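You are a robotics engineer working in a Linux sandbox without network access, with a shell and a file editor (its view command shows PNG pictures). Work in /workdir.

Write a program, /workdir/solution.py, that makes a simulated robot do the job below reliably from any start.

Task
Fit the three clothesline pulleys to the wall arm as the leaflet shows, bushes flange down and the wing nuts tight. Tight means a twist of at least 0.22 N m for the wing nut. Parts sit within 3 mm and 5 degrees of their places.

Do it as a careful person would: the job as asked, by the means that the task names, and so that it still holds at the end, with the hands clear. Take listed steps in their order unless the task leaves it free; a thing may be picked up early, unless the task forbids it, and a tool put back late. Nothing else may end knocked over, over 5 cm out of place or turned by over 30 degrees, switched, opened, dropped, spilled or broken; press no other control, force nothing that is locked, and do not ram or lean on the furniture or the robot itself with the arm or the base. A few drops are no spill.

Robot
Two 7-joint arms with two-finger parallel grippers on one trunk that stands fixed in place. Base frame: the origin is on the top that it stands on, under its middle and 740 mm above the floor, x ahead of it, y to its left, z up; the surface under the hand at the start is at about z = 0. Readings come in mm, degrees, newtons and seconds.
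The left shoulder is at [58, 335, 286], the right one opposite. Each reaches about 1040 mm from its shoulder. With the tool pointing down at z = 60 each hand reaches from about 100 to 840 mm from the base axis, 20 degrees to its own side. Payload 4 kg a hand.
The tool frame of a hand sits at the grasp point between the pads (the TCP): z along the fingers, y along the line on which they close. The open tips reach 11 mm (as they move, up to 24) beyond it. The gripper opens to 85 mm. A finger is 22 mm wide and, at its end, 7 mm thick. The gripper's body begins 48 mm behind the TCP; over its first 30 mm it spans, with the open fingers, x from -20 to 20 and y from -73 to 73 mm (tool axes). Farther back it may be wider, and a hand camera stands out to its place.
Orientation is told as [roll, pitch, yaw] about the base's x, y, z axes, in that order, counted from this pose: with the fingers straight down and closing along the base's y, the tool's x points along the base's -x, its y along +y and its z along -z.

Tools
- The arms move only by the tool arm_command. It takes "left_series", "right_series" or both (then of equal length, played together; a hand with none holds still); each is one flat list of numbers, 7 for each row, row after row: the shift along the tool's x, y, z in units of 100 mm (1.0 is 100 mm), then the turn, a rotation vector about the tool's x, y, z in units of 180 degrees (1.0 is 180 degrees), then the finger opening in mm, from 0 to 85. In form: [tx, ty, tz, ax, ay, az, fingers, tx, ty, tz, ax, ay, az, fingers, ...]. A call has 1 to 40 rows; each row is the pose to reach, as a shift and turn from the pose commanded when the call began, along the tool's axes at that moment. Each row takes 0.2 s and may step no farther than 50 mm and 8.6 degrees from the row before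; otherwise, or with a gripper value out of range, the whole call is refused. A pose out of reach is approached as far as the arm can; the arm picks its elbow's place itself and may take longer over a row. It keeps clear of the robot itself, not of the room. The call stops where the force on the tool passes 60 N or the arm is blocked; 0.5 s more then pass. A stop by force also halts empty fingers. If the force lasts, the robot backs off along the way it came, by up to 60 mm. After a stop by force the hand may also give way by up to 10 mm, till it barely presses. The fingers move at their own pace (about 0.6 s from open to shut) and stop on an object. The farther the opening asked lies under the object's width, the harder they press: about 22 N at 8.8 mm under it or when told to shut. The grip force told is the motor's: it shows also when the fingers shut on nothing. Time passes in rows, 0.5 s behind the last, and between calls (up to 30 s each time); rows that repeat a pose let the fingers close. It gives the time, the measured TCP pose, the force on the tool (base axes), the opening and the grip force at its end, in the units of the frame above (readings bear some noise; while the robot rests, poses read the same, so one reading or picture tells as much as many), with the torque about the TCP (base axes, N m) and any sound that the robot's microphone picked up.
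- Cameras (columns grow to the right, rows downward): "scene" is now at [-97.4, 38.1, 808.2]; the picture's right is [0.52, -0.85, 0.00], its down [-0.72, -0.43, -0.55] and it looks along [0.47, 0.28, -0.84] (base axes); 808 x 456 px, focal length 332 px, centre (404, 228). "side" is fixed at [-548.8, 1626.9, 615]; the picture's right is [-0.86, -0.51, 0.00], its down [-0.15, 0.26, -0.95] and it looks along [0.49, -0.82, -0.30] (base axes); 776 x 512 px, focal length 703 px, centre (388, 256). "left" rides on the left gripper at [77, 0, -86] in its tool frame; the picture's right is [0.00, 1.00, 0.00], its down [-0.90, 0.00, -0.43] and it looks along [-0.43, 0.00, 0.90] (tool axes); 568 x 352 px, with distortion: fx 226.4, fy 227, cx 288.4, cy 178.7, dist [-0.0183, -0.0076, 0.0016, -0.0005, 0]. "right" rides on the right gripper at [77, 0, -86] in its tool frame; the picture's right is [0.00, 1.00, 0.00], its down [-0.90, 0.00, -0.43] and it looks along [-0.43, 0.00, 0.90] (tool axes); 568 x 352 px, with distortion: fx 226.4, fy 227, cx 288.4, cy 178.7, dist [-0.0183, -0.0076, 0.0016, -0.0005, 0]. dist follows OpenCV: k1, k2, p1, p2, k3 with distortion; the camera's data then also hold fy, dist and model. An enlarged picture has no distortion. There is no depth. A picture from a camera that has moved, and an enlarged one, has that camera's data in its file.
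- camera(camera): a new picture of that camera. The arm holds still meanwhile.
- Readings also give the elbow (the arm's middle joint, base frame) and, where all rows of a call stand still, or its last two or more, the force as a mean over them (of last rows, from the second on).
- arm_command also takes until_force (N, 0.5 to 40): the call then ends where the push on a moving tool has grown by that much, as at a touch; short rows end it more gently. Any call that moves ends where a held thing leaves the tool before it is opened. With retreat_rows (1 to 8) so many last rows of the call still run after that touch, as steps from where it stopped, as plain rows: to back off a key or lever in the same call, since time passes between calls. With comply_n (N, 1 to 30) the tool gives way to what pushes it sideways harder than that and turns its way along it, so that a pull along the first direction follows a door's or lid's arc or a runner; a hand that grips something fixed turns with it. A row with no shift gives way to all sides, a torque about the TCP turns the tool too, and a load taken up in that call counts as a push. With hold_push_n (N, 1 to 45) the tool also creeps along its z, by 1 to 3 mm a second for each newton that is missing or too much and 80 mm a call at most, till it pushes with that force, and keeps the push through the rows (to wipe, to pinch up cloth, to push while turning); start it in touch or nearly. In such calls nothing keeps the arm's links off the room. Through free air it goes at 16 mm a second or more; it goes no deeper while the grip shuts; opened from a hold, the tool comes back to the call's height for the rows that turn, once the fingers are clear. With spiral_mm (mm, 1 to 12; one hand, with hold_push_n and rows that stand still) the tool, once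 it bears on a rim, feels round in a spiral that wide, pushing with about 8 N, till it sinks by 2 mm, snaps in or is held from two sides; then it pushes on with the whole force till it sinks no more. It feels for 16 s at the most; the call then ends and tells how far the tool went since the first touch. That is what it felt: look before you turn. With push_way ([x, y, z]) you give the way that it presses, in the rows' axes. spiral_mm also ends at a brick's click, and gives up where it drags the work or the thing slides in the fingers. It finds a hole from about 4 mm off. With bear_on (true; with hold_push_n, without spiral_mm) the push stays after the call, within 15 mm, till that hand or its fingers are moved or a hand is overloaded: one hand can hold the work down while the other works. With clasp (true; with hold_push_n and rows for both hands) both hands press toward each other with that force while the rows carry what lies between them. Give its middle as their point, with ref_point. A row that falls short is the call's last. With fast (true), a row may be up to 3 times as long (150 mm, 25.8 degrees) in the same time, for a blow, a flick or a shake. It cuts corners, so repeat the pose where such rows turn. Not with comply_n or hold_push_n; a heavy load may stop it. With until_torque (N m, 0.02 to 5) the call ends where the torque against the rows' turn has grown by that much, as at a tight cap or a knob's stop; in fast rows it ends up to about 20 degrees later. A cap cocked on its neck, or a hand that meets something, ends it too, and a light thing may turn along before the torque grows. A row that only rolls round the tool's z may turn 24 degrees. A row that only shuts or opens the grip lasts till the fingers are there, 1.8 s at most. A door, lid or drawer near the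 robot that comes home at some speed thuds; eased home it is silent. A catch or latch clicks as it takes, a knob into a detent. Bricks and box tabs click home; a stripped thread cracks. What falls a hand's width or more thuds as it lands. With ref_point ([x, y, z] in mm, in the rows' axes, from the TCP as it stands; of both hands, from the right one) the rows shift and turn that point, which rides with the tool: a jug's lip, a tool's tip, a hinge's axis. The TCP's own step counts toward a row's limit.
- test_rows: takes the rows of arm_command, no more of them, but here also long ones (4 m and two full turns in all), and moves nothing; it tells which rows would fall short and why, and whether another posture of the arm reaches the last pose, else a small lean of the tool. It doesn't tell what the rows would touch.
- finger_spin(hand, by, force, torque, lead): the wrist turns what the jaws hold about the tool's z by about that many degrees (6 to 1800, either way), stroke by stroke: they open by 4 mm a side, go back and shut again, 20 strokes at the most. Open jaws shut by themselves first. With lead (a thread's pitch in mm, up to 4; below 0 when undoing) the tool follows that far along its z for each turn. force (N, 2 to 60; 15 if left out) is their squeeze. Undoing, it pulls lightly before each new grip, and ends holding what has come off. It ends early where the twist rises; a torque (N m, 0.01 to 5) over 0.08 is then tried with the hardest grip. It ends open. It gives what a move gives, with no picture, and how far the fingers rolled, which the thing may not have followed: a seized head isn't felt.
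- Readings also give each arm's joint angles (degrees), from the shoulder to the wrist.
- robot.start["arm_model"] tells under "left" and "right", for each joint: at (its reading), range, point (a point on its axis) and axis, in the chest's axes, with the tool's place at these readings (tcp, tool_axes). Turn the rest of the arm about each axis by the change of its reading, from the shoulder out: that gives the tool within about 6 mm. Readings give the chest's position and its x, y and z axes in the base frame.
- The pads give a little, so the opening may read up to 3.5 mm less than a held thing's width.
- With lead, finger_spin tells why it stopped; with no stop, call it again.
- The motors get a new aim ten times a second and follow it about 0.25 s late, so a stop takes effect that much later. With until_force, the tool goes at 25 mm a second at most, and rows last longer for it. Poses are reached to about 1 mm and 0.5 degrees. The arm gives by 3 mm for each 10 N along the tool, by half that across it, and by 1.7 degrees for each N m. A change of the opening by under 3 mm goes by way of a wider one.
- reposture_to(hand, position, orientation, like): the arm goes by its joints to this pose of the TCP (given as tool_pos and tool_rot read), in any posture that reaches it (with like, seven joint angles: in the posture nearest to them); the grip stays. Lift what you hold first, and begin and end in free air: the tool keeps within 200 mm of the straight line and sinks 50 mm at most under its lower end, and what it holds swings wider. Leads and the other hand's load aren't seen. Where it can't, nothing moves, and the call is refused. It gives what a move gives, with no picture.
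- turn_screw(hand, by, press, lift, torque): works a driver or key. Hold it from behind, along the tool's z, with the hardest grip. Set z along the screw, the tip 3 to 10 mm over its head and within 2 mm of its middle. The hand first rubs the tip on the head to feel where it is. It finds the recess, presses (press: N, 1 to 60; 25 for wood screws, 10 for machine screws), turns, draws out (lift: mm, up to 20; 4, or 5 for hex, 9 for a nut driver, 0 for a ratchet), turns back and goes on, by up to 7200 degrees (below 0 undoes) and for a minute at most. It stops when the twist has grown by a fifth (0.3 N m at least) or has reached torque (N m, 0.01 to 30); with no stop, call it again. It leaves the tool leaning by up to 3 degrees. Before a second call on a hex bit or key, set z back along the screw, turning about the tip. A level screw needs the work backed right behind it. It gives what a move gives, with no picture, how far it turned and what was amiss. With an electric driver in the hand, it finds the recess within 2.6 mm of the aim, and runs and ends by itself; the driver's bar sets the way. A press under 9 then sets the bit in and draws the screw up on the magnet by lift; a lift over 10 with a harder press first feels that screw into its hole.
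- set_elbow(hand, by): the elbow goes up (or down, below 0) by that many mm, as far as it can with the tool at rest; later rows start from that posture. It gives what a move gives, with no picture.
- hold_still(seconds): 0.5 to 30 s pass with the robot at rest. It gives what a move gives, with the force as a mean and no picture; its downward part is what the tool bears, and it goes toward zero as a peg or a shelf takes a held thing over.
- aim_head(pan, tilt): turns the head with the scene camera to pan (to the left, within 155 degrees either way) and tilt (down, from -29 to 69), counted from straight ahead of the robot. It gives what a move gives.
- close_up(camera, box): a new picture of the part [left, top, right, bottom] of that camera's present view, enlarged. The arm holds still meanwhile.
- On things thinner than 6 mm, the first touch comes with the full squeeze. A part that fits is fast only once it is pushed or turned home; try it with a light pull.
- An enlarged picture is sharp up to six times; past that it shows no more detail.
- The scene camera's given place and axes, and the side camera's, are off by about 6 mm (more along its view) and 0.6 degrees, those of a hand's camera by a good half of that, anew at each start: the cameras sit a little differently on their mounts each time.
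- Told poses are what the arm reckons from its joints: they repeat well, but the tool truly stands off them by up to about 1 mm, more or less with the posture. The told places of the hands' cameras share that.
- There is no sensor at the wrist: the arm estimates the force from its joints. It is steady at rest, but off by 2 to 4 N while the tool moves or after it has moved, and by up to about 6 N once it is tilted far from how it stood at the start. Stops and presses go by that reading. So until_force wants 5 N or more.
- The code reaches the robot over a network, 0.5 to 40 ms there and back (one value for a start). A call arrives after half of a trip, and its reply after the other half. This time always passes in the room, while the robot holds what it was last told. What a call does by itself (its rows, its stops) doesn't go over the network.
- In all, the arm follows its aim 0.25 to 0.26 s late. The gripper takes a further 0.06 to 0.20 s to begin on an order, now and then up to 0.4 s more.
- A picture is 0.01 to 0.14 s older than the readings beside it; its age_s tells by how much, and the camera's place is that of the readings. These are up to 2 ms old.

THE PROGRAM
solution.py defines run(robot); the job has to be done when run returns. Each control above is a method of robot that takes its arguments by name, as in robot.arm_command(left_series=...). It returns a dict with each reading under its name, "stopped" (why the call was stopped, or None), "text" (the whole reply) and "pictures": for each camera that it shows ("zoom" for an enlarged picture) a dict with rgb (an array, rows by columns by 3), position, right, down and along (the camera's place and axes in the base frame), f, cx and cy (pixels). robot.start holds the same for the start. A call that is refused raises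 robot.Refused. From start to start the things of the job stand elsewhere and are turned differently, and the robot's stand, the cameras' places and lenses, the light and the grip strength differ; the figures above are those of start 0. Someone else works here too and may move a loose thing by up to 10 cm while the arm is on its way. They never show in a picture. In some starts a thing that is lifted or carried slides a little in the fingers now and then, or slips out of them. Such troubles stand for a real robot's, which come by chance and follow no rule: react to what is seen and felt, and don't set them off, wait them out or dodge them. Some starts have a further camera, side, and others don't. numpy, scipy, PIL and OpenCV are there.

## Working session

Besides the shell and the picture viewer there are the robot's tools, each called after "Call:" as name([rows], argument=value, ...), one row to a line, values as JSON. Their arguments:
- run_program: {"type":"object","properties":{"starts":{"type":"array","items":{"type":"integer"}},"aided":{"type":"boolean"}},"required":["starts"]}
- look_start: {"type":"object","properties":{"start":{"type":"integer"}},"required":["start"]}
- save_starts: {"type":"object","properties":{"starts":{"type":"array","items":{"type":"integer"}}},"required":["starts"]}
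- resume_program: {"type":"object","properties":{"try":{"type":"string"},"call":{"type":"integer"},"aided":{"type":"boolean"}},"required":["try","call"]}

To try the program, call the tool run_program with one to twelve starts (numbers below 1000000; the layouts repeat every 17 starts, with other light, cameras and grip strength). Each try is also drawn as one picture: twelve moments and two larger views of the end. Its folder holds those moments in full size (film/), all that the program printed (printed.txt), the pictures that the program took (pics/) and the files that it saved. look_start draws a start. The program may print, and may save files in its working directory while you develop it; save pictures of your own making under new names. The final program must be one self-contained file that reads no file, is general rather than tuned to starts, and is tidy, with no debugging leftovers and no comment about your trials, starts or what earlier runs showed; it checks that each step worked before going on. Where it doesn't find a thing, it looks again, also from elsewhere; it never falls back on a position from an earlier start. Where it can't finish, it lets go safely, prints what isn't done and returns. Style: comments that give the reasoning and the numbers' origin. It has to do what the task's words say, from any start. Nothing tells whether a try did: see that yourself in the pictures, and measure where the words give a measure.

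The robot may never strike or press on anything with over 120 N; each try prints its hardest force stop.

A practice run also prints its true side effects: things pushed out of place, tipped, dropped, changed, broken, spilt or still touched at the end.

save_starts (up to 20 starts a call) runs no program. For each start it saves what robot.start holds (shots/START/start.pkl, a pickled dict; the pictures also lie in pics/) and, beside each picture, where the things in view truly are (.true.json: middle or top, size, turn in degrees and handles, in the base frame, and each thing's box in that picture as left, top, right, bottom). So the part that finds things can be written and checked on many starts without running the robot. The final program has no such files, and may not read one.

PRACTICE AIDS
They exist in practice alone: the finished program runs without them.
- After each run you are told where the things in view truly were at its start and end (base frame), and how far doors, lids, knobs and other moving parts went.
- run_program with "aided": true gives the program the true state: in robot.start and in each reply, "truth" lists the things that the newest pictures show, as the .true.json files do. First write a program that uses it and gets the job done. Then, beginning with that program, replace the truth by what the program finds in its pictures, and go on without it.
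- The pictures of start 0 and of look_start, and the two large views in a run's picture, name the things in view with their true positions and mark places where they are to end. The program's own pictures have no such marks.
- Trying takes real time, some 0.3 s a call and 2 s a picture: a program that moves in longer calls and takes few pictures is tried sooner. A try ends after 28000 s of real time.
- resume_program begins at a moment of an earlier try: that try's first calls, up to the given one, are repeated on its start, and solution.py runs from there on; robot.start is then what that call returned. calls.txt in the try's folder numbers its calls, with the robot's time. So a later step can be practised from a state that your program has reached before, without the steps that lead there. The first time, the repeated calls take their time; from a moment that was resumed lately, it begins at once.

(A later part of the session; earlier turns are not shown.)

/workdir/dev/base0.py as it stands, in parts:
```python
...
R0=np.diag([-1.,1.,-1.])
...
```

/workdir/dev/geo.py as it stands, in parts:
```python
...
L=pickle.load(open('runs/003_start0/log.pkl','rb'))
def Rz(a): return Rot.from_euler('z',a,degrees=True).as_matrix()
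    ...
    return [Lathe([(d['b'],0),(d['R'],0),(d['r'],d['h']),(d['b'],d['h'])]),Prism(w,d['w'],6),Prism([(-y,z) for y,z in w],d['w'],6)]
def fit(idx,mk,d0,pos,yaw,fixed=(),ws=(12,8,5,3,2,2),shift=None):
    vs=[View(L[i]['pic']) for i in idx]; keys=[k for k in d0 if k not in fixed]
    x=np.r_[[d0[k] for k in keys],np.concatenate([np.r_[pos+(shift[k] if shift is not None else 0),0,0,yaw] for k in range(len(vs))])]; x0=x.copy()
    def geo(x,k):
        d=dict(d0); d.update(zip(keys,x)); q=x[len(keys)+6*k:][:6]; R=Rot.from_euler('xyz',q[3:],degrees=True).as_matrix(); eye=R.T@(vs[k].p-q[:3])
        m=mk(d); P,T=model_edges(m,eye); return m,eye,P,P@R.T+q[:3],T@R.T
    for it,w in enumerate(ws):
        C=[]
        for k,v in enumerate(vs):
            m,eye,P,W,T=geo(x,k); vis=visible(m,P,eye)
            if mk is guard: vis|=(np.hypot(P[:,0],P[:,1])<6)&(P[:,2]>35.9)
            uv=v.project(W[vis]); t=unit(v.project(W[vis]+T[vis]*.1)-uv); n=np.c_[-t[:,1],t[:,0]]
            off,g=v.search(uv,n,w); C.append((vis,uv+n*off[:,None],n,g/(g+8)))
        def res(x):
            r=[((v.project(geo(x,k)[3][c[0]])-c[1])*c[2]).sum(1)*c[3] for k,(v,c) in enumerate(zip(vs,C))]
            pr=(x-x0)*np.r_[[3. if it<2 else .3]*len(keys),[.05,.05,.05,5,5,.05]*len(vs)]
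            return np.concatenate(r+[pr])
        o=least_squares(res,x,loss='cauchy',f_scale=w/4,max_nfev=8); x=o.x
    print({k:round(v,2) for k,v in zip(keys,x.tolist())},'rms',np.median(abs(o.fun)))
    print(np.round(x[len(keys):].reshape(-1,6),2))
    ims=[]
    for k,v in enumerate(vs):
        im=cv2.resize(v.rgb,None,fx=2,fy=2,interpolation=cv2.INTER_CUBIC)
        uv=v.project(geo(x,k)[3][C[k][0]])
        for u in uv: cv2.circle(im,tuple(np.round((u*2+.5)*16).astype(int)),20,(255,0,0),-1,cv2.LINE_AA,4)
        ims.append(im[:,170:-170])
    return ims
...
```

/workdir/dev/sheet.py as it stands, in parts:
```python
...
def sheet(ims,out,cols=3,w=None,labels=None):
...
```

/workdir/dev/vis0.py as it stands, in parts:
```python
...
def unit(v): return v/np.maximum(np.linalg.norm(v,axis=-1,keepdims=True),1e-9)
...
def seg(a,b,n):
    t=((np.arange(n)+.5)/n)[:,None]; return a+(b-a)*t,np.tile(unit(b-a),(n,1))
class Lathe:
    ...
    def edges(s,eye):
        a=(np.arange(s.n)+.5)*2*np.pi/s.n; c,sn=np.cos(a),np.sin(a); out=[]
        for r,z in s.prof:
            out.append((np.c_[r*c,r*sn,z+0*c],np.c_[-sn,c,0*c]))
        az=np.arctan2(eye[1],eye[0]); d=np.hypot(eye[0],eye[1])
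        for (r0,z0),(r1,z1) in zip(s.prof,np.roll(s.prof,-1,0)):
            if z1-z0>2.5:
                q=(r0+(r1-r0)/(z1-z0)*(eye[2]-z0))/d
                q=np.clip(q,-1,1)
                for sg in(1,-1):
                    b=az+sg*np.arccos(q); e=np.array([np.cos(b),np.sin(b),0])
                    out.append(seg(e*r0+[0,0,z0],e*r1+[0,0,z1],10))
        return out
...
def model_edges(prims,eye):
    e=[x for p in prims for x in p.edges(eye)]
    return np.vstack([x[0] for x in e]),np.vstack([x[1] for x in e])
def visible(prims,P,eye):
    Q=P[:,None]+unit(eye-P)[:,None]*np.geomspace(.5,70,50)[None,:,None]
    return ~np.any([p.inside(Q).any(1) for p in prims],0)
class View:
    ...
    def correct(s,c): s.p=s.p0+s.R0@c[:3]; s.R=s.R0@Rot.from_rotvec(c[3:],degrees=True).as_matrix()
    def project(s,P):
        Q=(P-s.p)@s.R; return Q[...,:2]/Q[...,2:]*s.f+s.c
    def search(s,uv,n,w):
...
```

View /workdir/tmp/a.png

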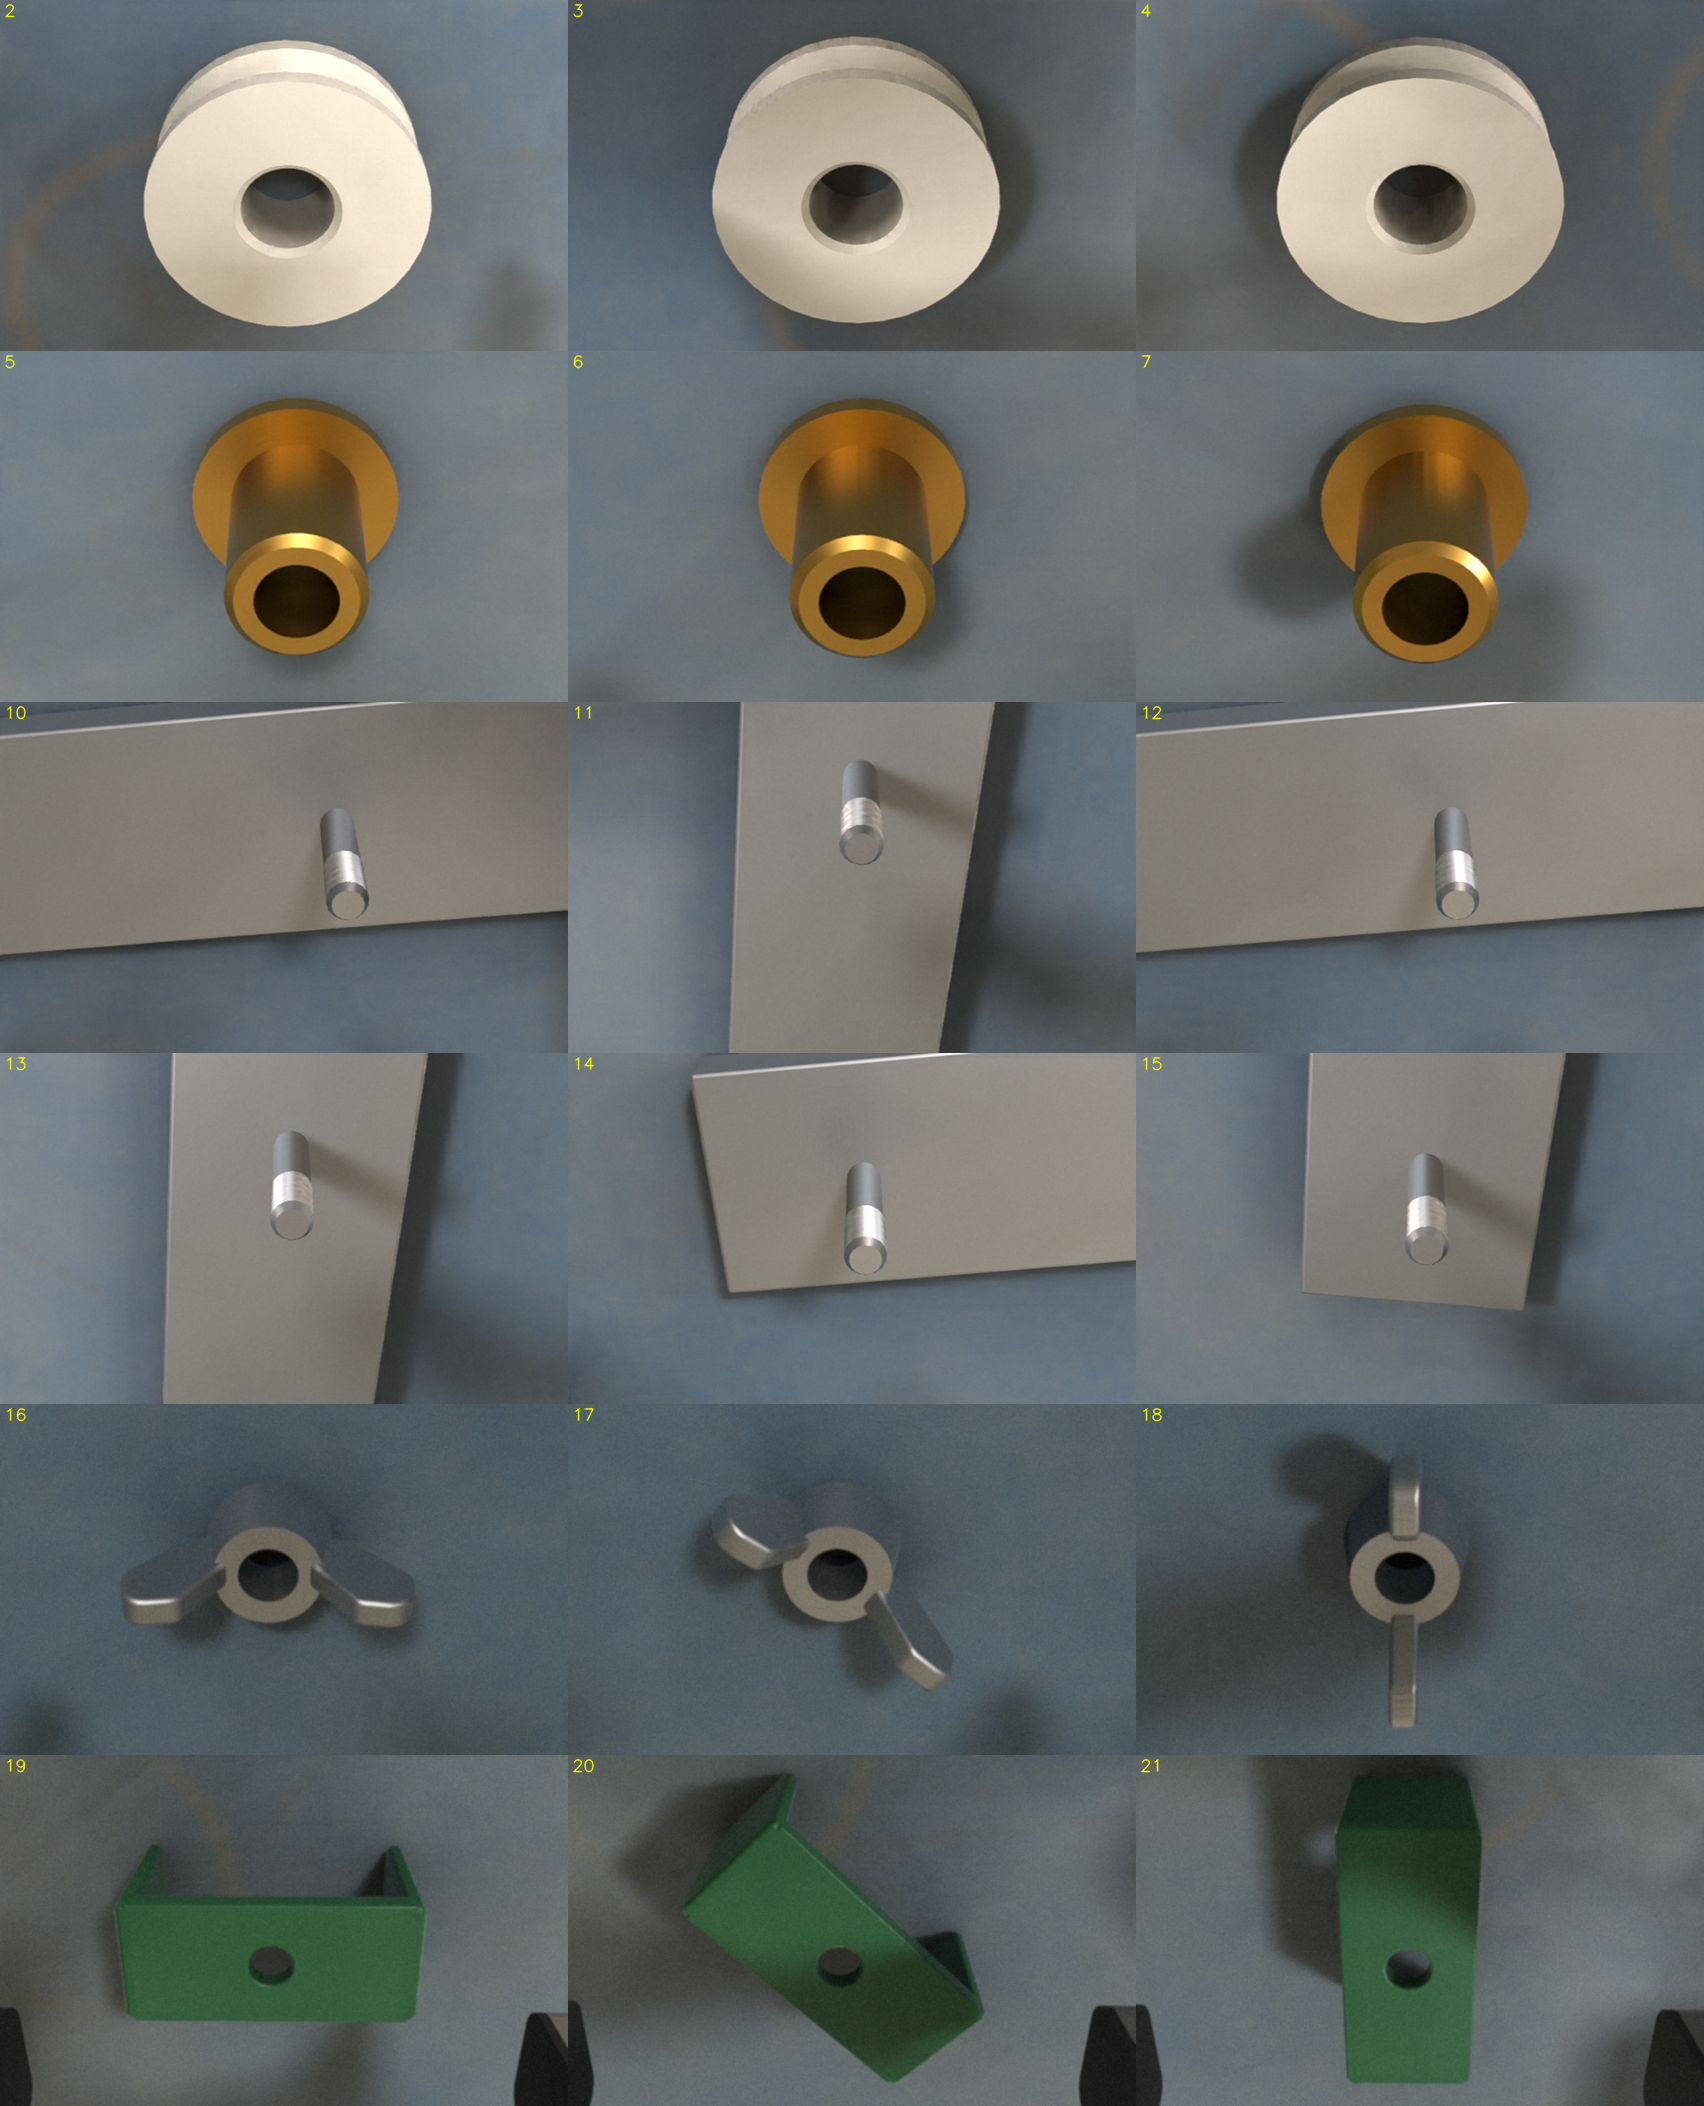

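```bash
cd /workdir; rm tmp/a.png; sed -i 's/if z1-z0>2.5:/if z1-z0>0.2:/' dev/vis0.py
python3 - <<'EOF'
import re
s=open('/workdir/dev/geo.py').read()
s=s.replace("    for it,w in enumerate(ws):","""    for k,v in enumerate(vs):
        m,eye,P,W,T=geo(x,k); vis=visible(m,P,eye); W=W[vis]; T=T[vis]; ray=unit(W.mean(0)-v.p); best=[]
        for dz in np.arange(-7,7.1,.5):
          for dx in np.arange(-.6,.61,.3):
           for dy in np.arange(-.6,.61,.3):
            D=ray*dz+[dx,dy,0]; uv=v.project(W+D); t=unit(v.project(W+D+T*.1)-uv); n=np.c_[-t[:,1],t[:,0]]
            a=(uv+n).astype(np.float32)[None]; b=(uv-n).astype(np.float32)[None]
            g=np.linalg.norm(cv2.remap(v.g,a,None,1)-cv2.remap(v.g,b,None,1),axis=2); best.append(((g/(g+15)).mean(),*D))
        x[len(keys)+6*k:][:3]+=max(best)[1:]
    x0=x.copy()
    for it,w in enumerate(ws):""").replace("ws=(12,8,5,3,2,2)","ws=(6,5,4,3,2,2)")
open('/workdir/dev/geo.py','w').write(s)
EOF
python3 dev/geo.py
```

```text
[[-1.3 -0.5  0. ]
 [-1.4 -0.1  0. ]
 [-1.7 -1.5  0. ]]
{'b': 7.91, 'c': 9.15, 't': 3.98, 'ch': 1.23} rms 0.08685429688230574
[[ 3.4550e+02  4.5239e+02  4.2900e+00 -1.0000e-02 -1.0000e-01  9.0000e-01]
 [ 3.4605e+02  4.5372e+02  4.5500e+00 -1.8000e-01  2.0000e-02 -2.7800e+00]
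 [ 3.4602e+02  4.5054e+02  4.4300e+00  1.0000e-02 -9.0000e-02  1.8200e+00]]
[[ 0.3  0.   0. ]
 [ 0.3 -0.2  0. ]
 [-0.2  0.9  0. ]]
{'b': 4.42, 'c': 6.5, 't': 3.0, 'ch': 1.08, 'r': 7.5} rms 0.06407210250323056
[[ 5.0467e+02  6.1998e+02  4.3400e+00 -7.0000e-02 -8.0000e-02 -1.1000e-01]
 [ 5.0463e+02  6.2047e+02  4.3600e+00 -9.0000e-02 -5.0000e-02 -3.0000e-02]
 [ 5.0544e+02  6.1848e+02  4.3800e+00  1.0000e-02 -1.7000e-01  1.5000e-01]]
[[-2.4 -2.9  0. ]
 [ 0.  -3.5  0. ]
 [ 2.2 -1.8  0. ]]
{'t': 2.37, 'tt': 4.69, 'w': 14.12, 'b': 4.87} rms 0.20428465505819274
[[ 1.8509e+02 -1.0593e+02  0.0000e+00 -3.0000e-02 -6.4000e-01 -5.2000e-01]
 [ 1.8739e+02 -1.0714e+02  6.0000e-01 -8.6000e-01 -4.7000e-01 -8.4000e-01]
 [ 1.8908e+02 -1.0346e+02 -1.4900e+00 -0.0000e+00  1.0000e-02 -2.6000e-01]]
[[-3.6 -0.7  0. ]
 [-2.3 -2.5  0. ]
 [ 0.8 -2.9  0. ]]
{'b': 4.29, 'R': 9.65, 'r': 7.87, 'h': 11.15, 'w': 1.6, 'y0': 8.82, 'z0': 1.06, 'y1': 17.13, 'z1': 9.01, 'z2': 15.16, 'y3': 18.16, 'y4': 12.24, 'y5': 6.06} rms 0.21124195783242933
[[ 4.1404e+02 -7.0440e+01  1.6000e+00 -2.0000e-02 -1.7000e+00 -3.9450e+01]
 [ 4.1546e+02 -7.2470e+01  1.1200e+00  1.5300e+00 -1.3400e+00 -3.8450e+01]
 [ 4.1859e+02 -7.3370e+01  1.4300e+00  1.3400e+00 -3.5000e-01 -3.9720e+01]]
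```

View /workdir/tmp/a.png

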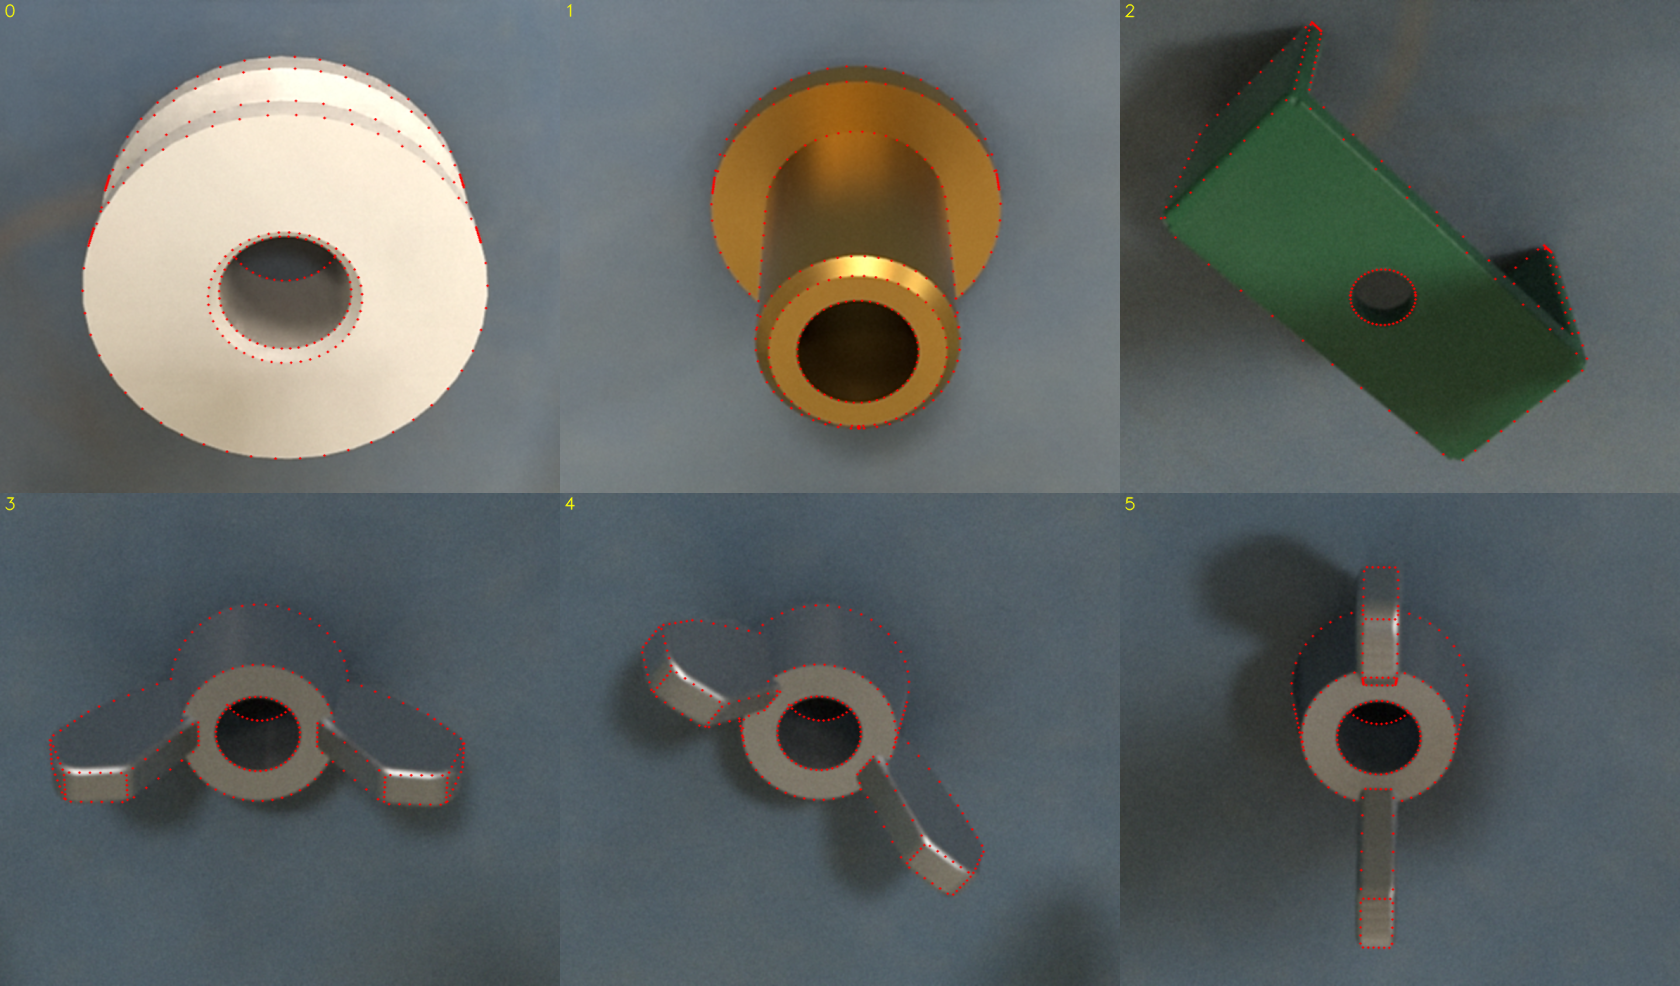

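```bash
cd /workdir; cat > dev/geo2.py <<'EOF'
import sys; sys.path.insert(0,'dev')
from geo import *
np.set_printoptions(suppress=True,precision=2)
obs={2:(345.5,452.39,4.29),3:(346.05,453.72,4.55),4:(346.02,450.54,4.43),5:(504.67,619.98,4.34),6:(504.63,620.47,4.36),7:(505.44,618.48,4.38)}
V={i:View(L[i]['pic']) for i in range(2,16)}
def res(x):
    r=[]
    for i,P in obs.items():
        v=V[i]; Q=v.R0.T@(np.array(P)-v.p0); v.correct(x[:6]); W=v.p+v.R@Q
        r.append((W-np.r_[x[6:8] if i<5 else x[8:10],0])/.2)
    return np.r_[np.concatenate(r),x[:3]/3,x[3:6]/.15]
o=least_squares(res,np.r_[np.zeros(6),348,453,507,620]); print(o.x,o.fun[:18]*.2)
cal=o.x[:6]
class Box(Prism):
    pass
def arm(d):
    # frame: x along the arm, origin under the middle stud
    return d
vs=[V[i] for i in range(10,16)]
for v in vs: v.correct(cal)
tops={10:(348,204),11:(293,147),12:(321,204),13:(292,171),14:(298,208),15:(291,197)}
for a,b in((10,11),(12,13),(14,15)):
    A=np.zeros((3,3));B=np.zeros(3)
    for i in(a,b):
        v=V[i]; r=unit(v.R@np.r_[(np.array(tops[i])-v.c)/v.f,1]); M=np.eye(3)-np.outer(r,r); A+=M;B+=M@v.p
    print(np.linalg.solve(A,B))
d0=dict(x=350.,y=114.,yaw=-85.,sp=95.,H=60.,h=20.,w=28.,r=4.,c=2.8,ch=1.2,th=16.,end=30.,oy=0.)
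keys=list(d0)
def geo(x,k):
    d=dict(zip(keys,x)); v=vs[k]; R=Rz(d['yaw']); s=[-1,0,1][k//2]*d['sp']; o=np.r_[d['x'],d['y'],0]+R@[s,0,0]; eye=R.T@(v.p-o)
    m=[Lathe([(0,d['h']),(d['r'],d['h']),(d['r'],d['H']-d['th']),(d['r'],d['H']-d['ch']),(d['c'],d['H']),(0,d['H'])])]
    P,T=model_edges(m,eye)
    ex=[seg(np.array([-40,sg*d['w']+d['oy'],d['h']]),np.array([25,sg*d['w']+d['oy'],d['h']]),30) for sg in(1,-1)]
    if k>=4: ex.append(seg(np.array([d['end'],-25,d['h']]),np.array([d['end'],25,d['h']]),20))
    P=np.vstack([P]+[e[0] for e in ex]);T=np.vstack([T]+[e[1] for e in ex])
    return m,eye,P,P@R.T+o,T@R.T
import pickle; pickle.dump(cal,open('tmp/cal.pkl','wb'))
def run(d0,ws=(14,10,6,4,3,2)):
    x=np.array([d0[k] for k in keys]);x0=x.copy()
    for it,w in enumerate(ws):
        C=[]
        for k,v in enumerate(vs):
            m,eye,P,W,T=geo(x,k); vis=visible(m,P,eye)&(np.hypot(P[:,0],P[:,1])>.1)
            uv=v.project(W[vis]); t=unit(v.project(W[vis]+T[vis]*.1)-uv); n=np.c_[-t[:,1],t[:,0]]
            off,g=v.search(uv,n,w); C.append((vis,uv+n*off[:,None],n,g/(g+8)))
        def res(x):
            r=[((v.project(geo(x,k)[3][c[0]])-c[1])*c[2]).sum(1)*c[3] for k,(v,c) in enumerate(zip(vs,C))]
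            return np.concatenate(r+[(x-x0)*np.array([(20 if k in('r','c','ch') and it<4 else .2) for k in keys])])
        o=least_squares(res,x,loss='cauchy',f_scale=w/4,max_nfev=8); x=o.x
    print({k:round(v,2) for k,v in zip(keys,x.tolist())},np.median(abs(o.fun)))
    ims=[]
    for k,v in enumerate(vs):
        im=v.rgb.copy()
        for u in v.project(geo(x,k)[3][C[k][0]]): cv2.circle(im,tuple(np.round(u*16).astype(int)),10,(255,0,0),-1,cv2.LINE_AA,4)
        ims.append(im)
    sheet([ims[1],ims[4],ims[5]],'tmp/a.png',3)
if len(sys.argv)>1: d0.update(eval(sys.argv[1])); run(d0)
EOF
python3 dev/geo2.py
```

```text
[ -0.07  -0.3    4.71   0.     0.     0.   347.01 452.17 506.37 619.96] [ 0.23  0.16 -0.1  -0.16 -0.    0.16 -0.07 -0.15  0.04  0.06 -0.02 -0.05
 -0.04  0.02 -0.02 -0.01  0.   -0.01]
[339.01 230.71  55.6 ]
[348.25 126.    55.33]
[357.58  21.38  55.5 ]
```

```bash
cd /workdir; python3 dev/geo2.py "dict(x=348.3,y=126.0,yaw=-84.93,sp=105.1,H=55.5,h=15,end=30,th=15)"; python3 - <<'EOF'
import sys; sys.path.insert(0,'/workdir/dev')
import os; os.chdir('/workdir')
from geo import *
np.set_printoptions(suppress=True,precision=1)
import json
from PIL import Image
# wall plate corners in the side and scene close-ups
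def V(n):
    d=json.load(open(f'runs/002_start0/pics/{n}.json')); d['rgb']=np.array(Image.open(f'runs/002_start0/pics/{n}.png').convert('RGB')); return View(d)
def tri(o):
    A=np.zeros((3,3));B=np.zeros(3)
    for v,uv in o:
        r=unit(v.R@np.r_[(np.array(uv)-v.c)/v.f,1]); M=np.eye(3)-np.outer(r,r); A+=M;B+=M@v.p
    return np.linalg.solve(A,B)
def hit(v,uv,z):
    r=v.R@np.r_[(np.array(uv)-v.c)/v.f,1]; return v.p+r*(z-v.p[2])/r[2]
s=V('003_zoom'); o=hit(s,(444,239),55.5); R=Rz(-84.93)
for uv,z in[((266,167),55.5),((630,316),55.5),((175,33),80),((181,35),80),((103,150),80),((109,152),80),((689,334),15),((661,415),15),((168,123),15),((128,191),15)]:
    print(uv,R.T@(hit(s,uv,z)-o*[1,1,0]))
s=V('002_zoom'); d=V('001_zoom')
print('leaflet',hit(s,(24,191),0),hit(s,(559,442),0),hit(d,(314,496),0),hit(d,(640,342),0),hit(d,(125,447),0))
sc=V('000_scene')
print(tri([(sc,(424,78)),(d,(135,117))]),tri([(sc,(574,127)),(d,(493,30))]))
EOF
```

```text
[ -0.07  -0.3    4.71   0.     0.     0.   347.01 452.17 506.37 619.96] [ 0.23  0.16 -0.1  -0.16 -0.    0.16 -0.07 -0.15  0.04  0.06 -0.02 -0.05
 -0.04  0.02 -0.02 -0.01  0.   -0.01]
[339.01 230.71  55.6 ]
[348.25 126.    55.33]
[357.58  21.38  55.5 ]
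{'x': 348.24, 'y': 125.88, 'yaw': -84.97, 'sp': 105.13, 'H': 54.88, 'h': 16.18, 'w': 26.7, 'r': 3.86, 'c': 2.94, 'ch': 1.67, 'th': 15.55, 'end': 29.42, 'oy': -0.12} 0.20278038885918245
(266, 167) [-105.1   -0.6   55.5]
(630, 316) [103.9  -0.4  55.5]
(175, 33) [-183.2   44.    80. ]
(181, 35) [-179.6   44.2   80. ]
(103, 150) [-183.8  -44.3   80. ]
(109, 152) [-180.2  -44.    80. ]
(689, 334) [139.2  27.4  15. ]
(661, 415) [139.1 -25.8  15. ]
(168, 123) [-178.5   25.9   15. ]
(128, 191) [-178.5  -26.9   15. ]
leaflet [521.3 438.3  -0. ] [516.8  17.1   0. ] [503.5 451.4   0. ] [498.5  32.2   0. ] [692.5 447.1   0. ]
[667.5 435.4 256. ] [662.7  17.1 260.5]
```

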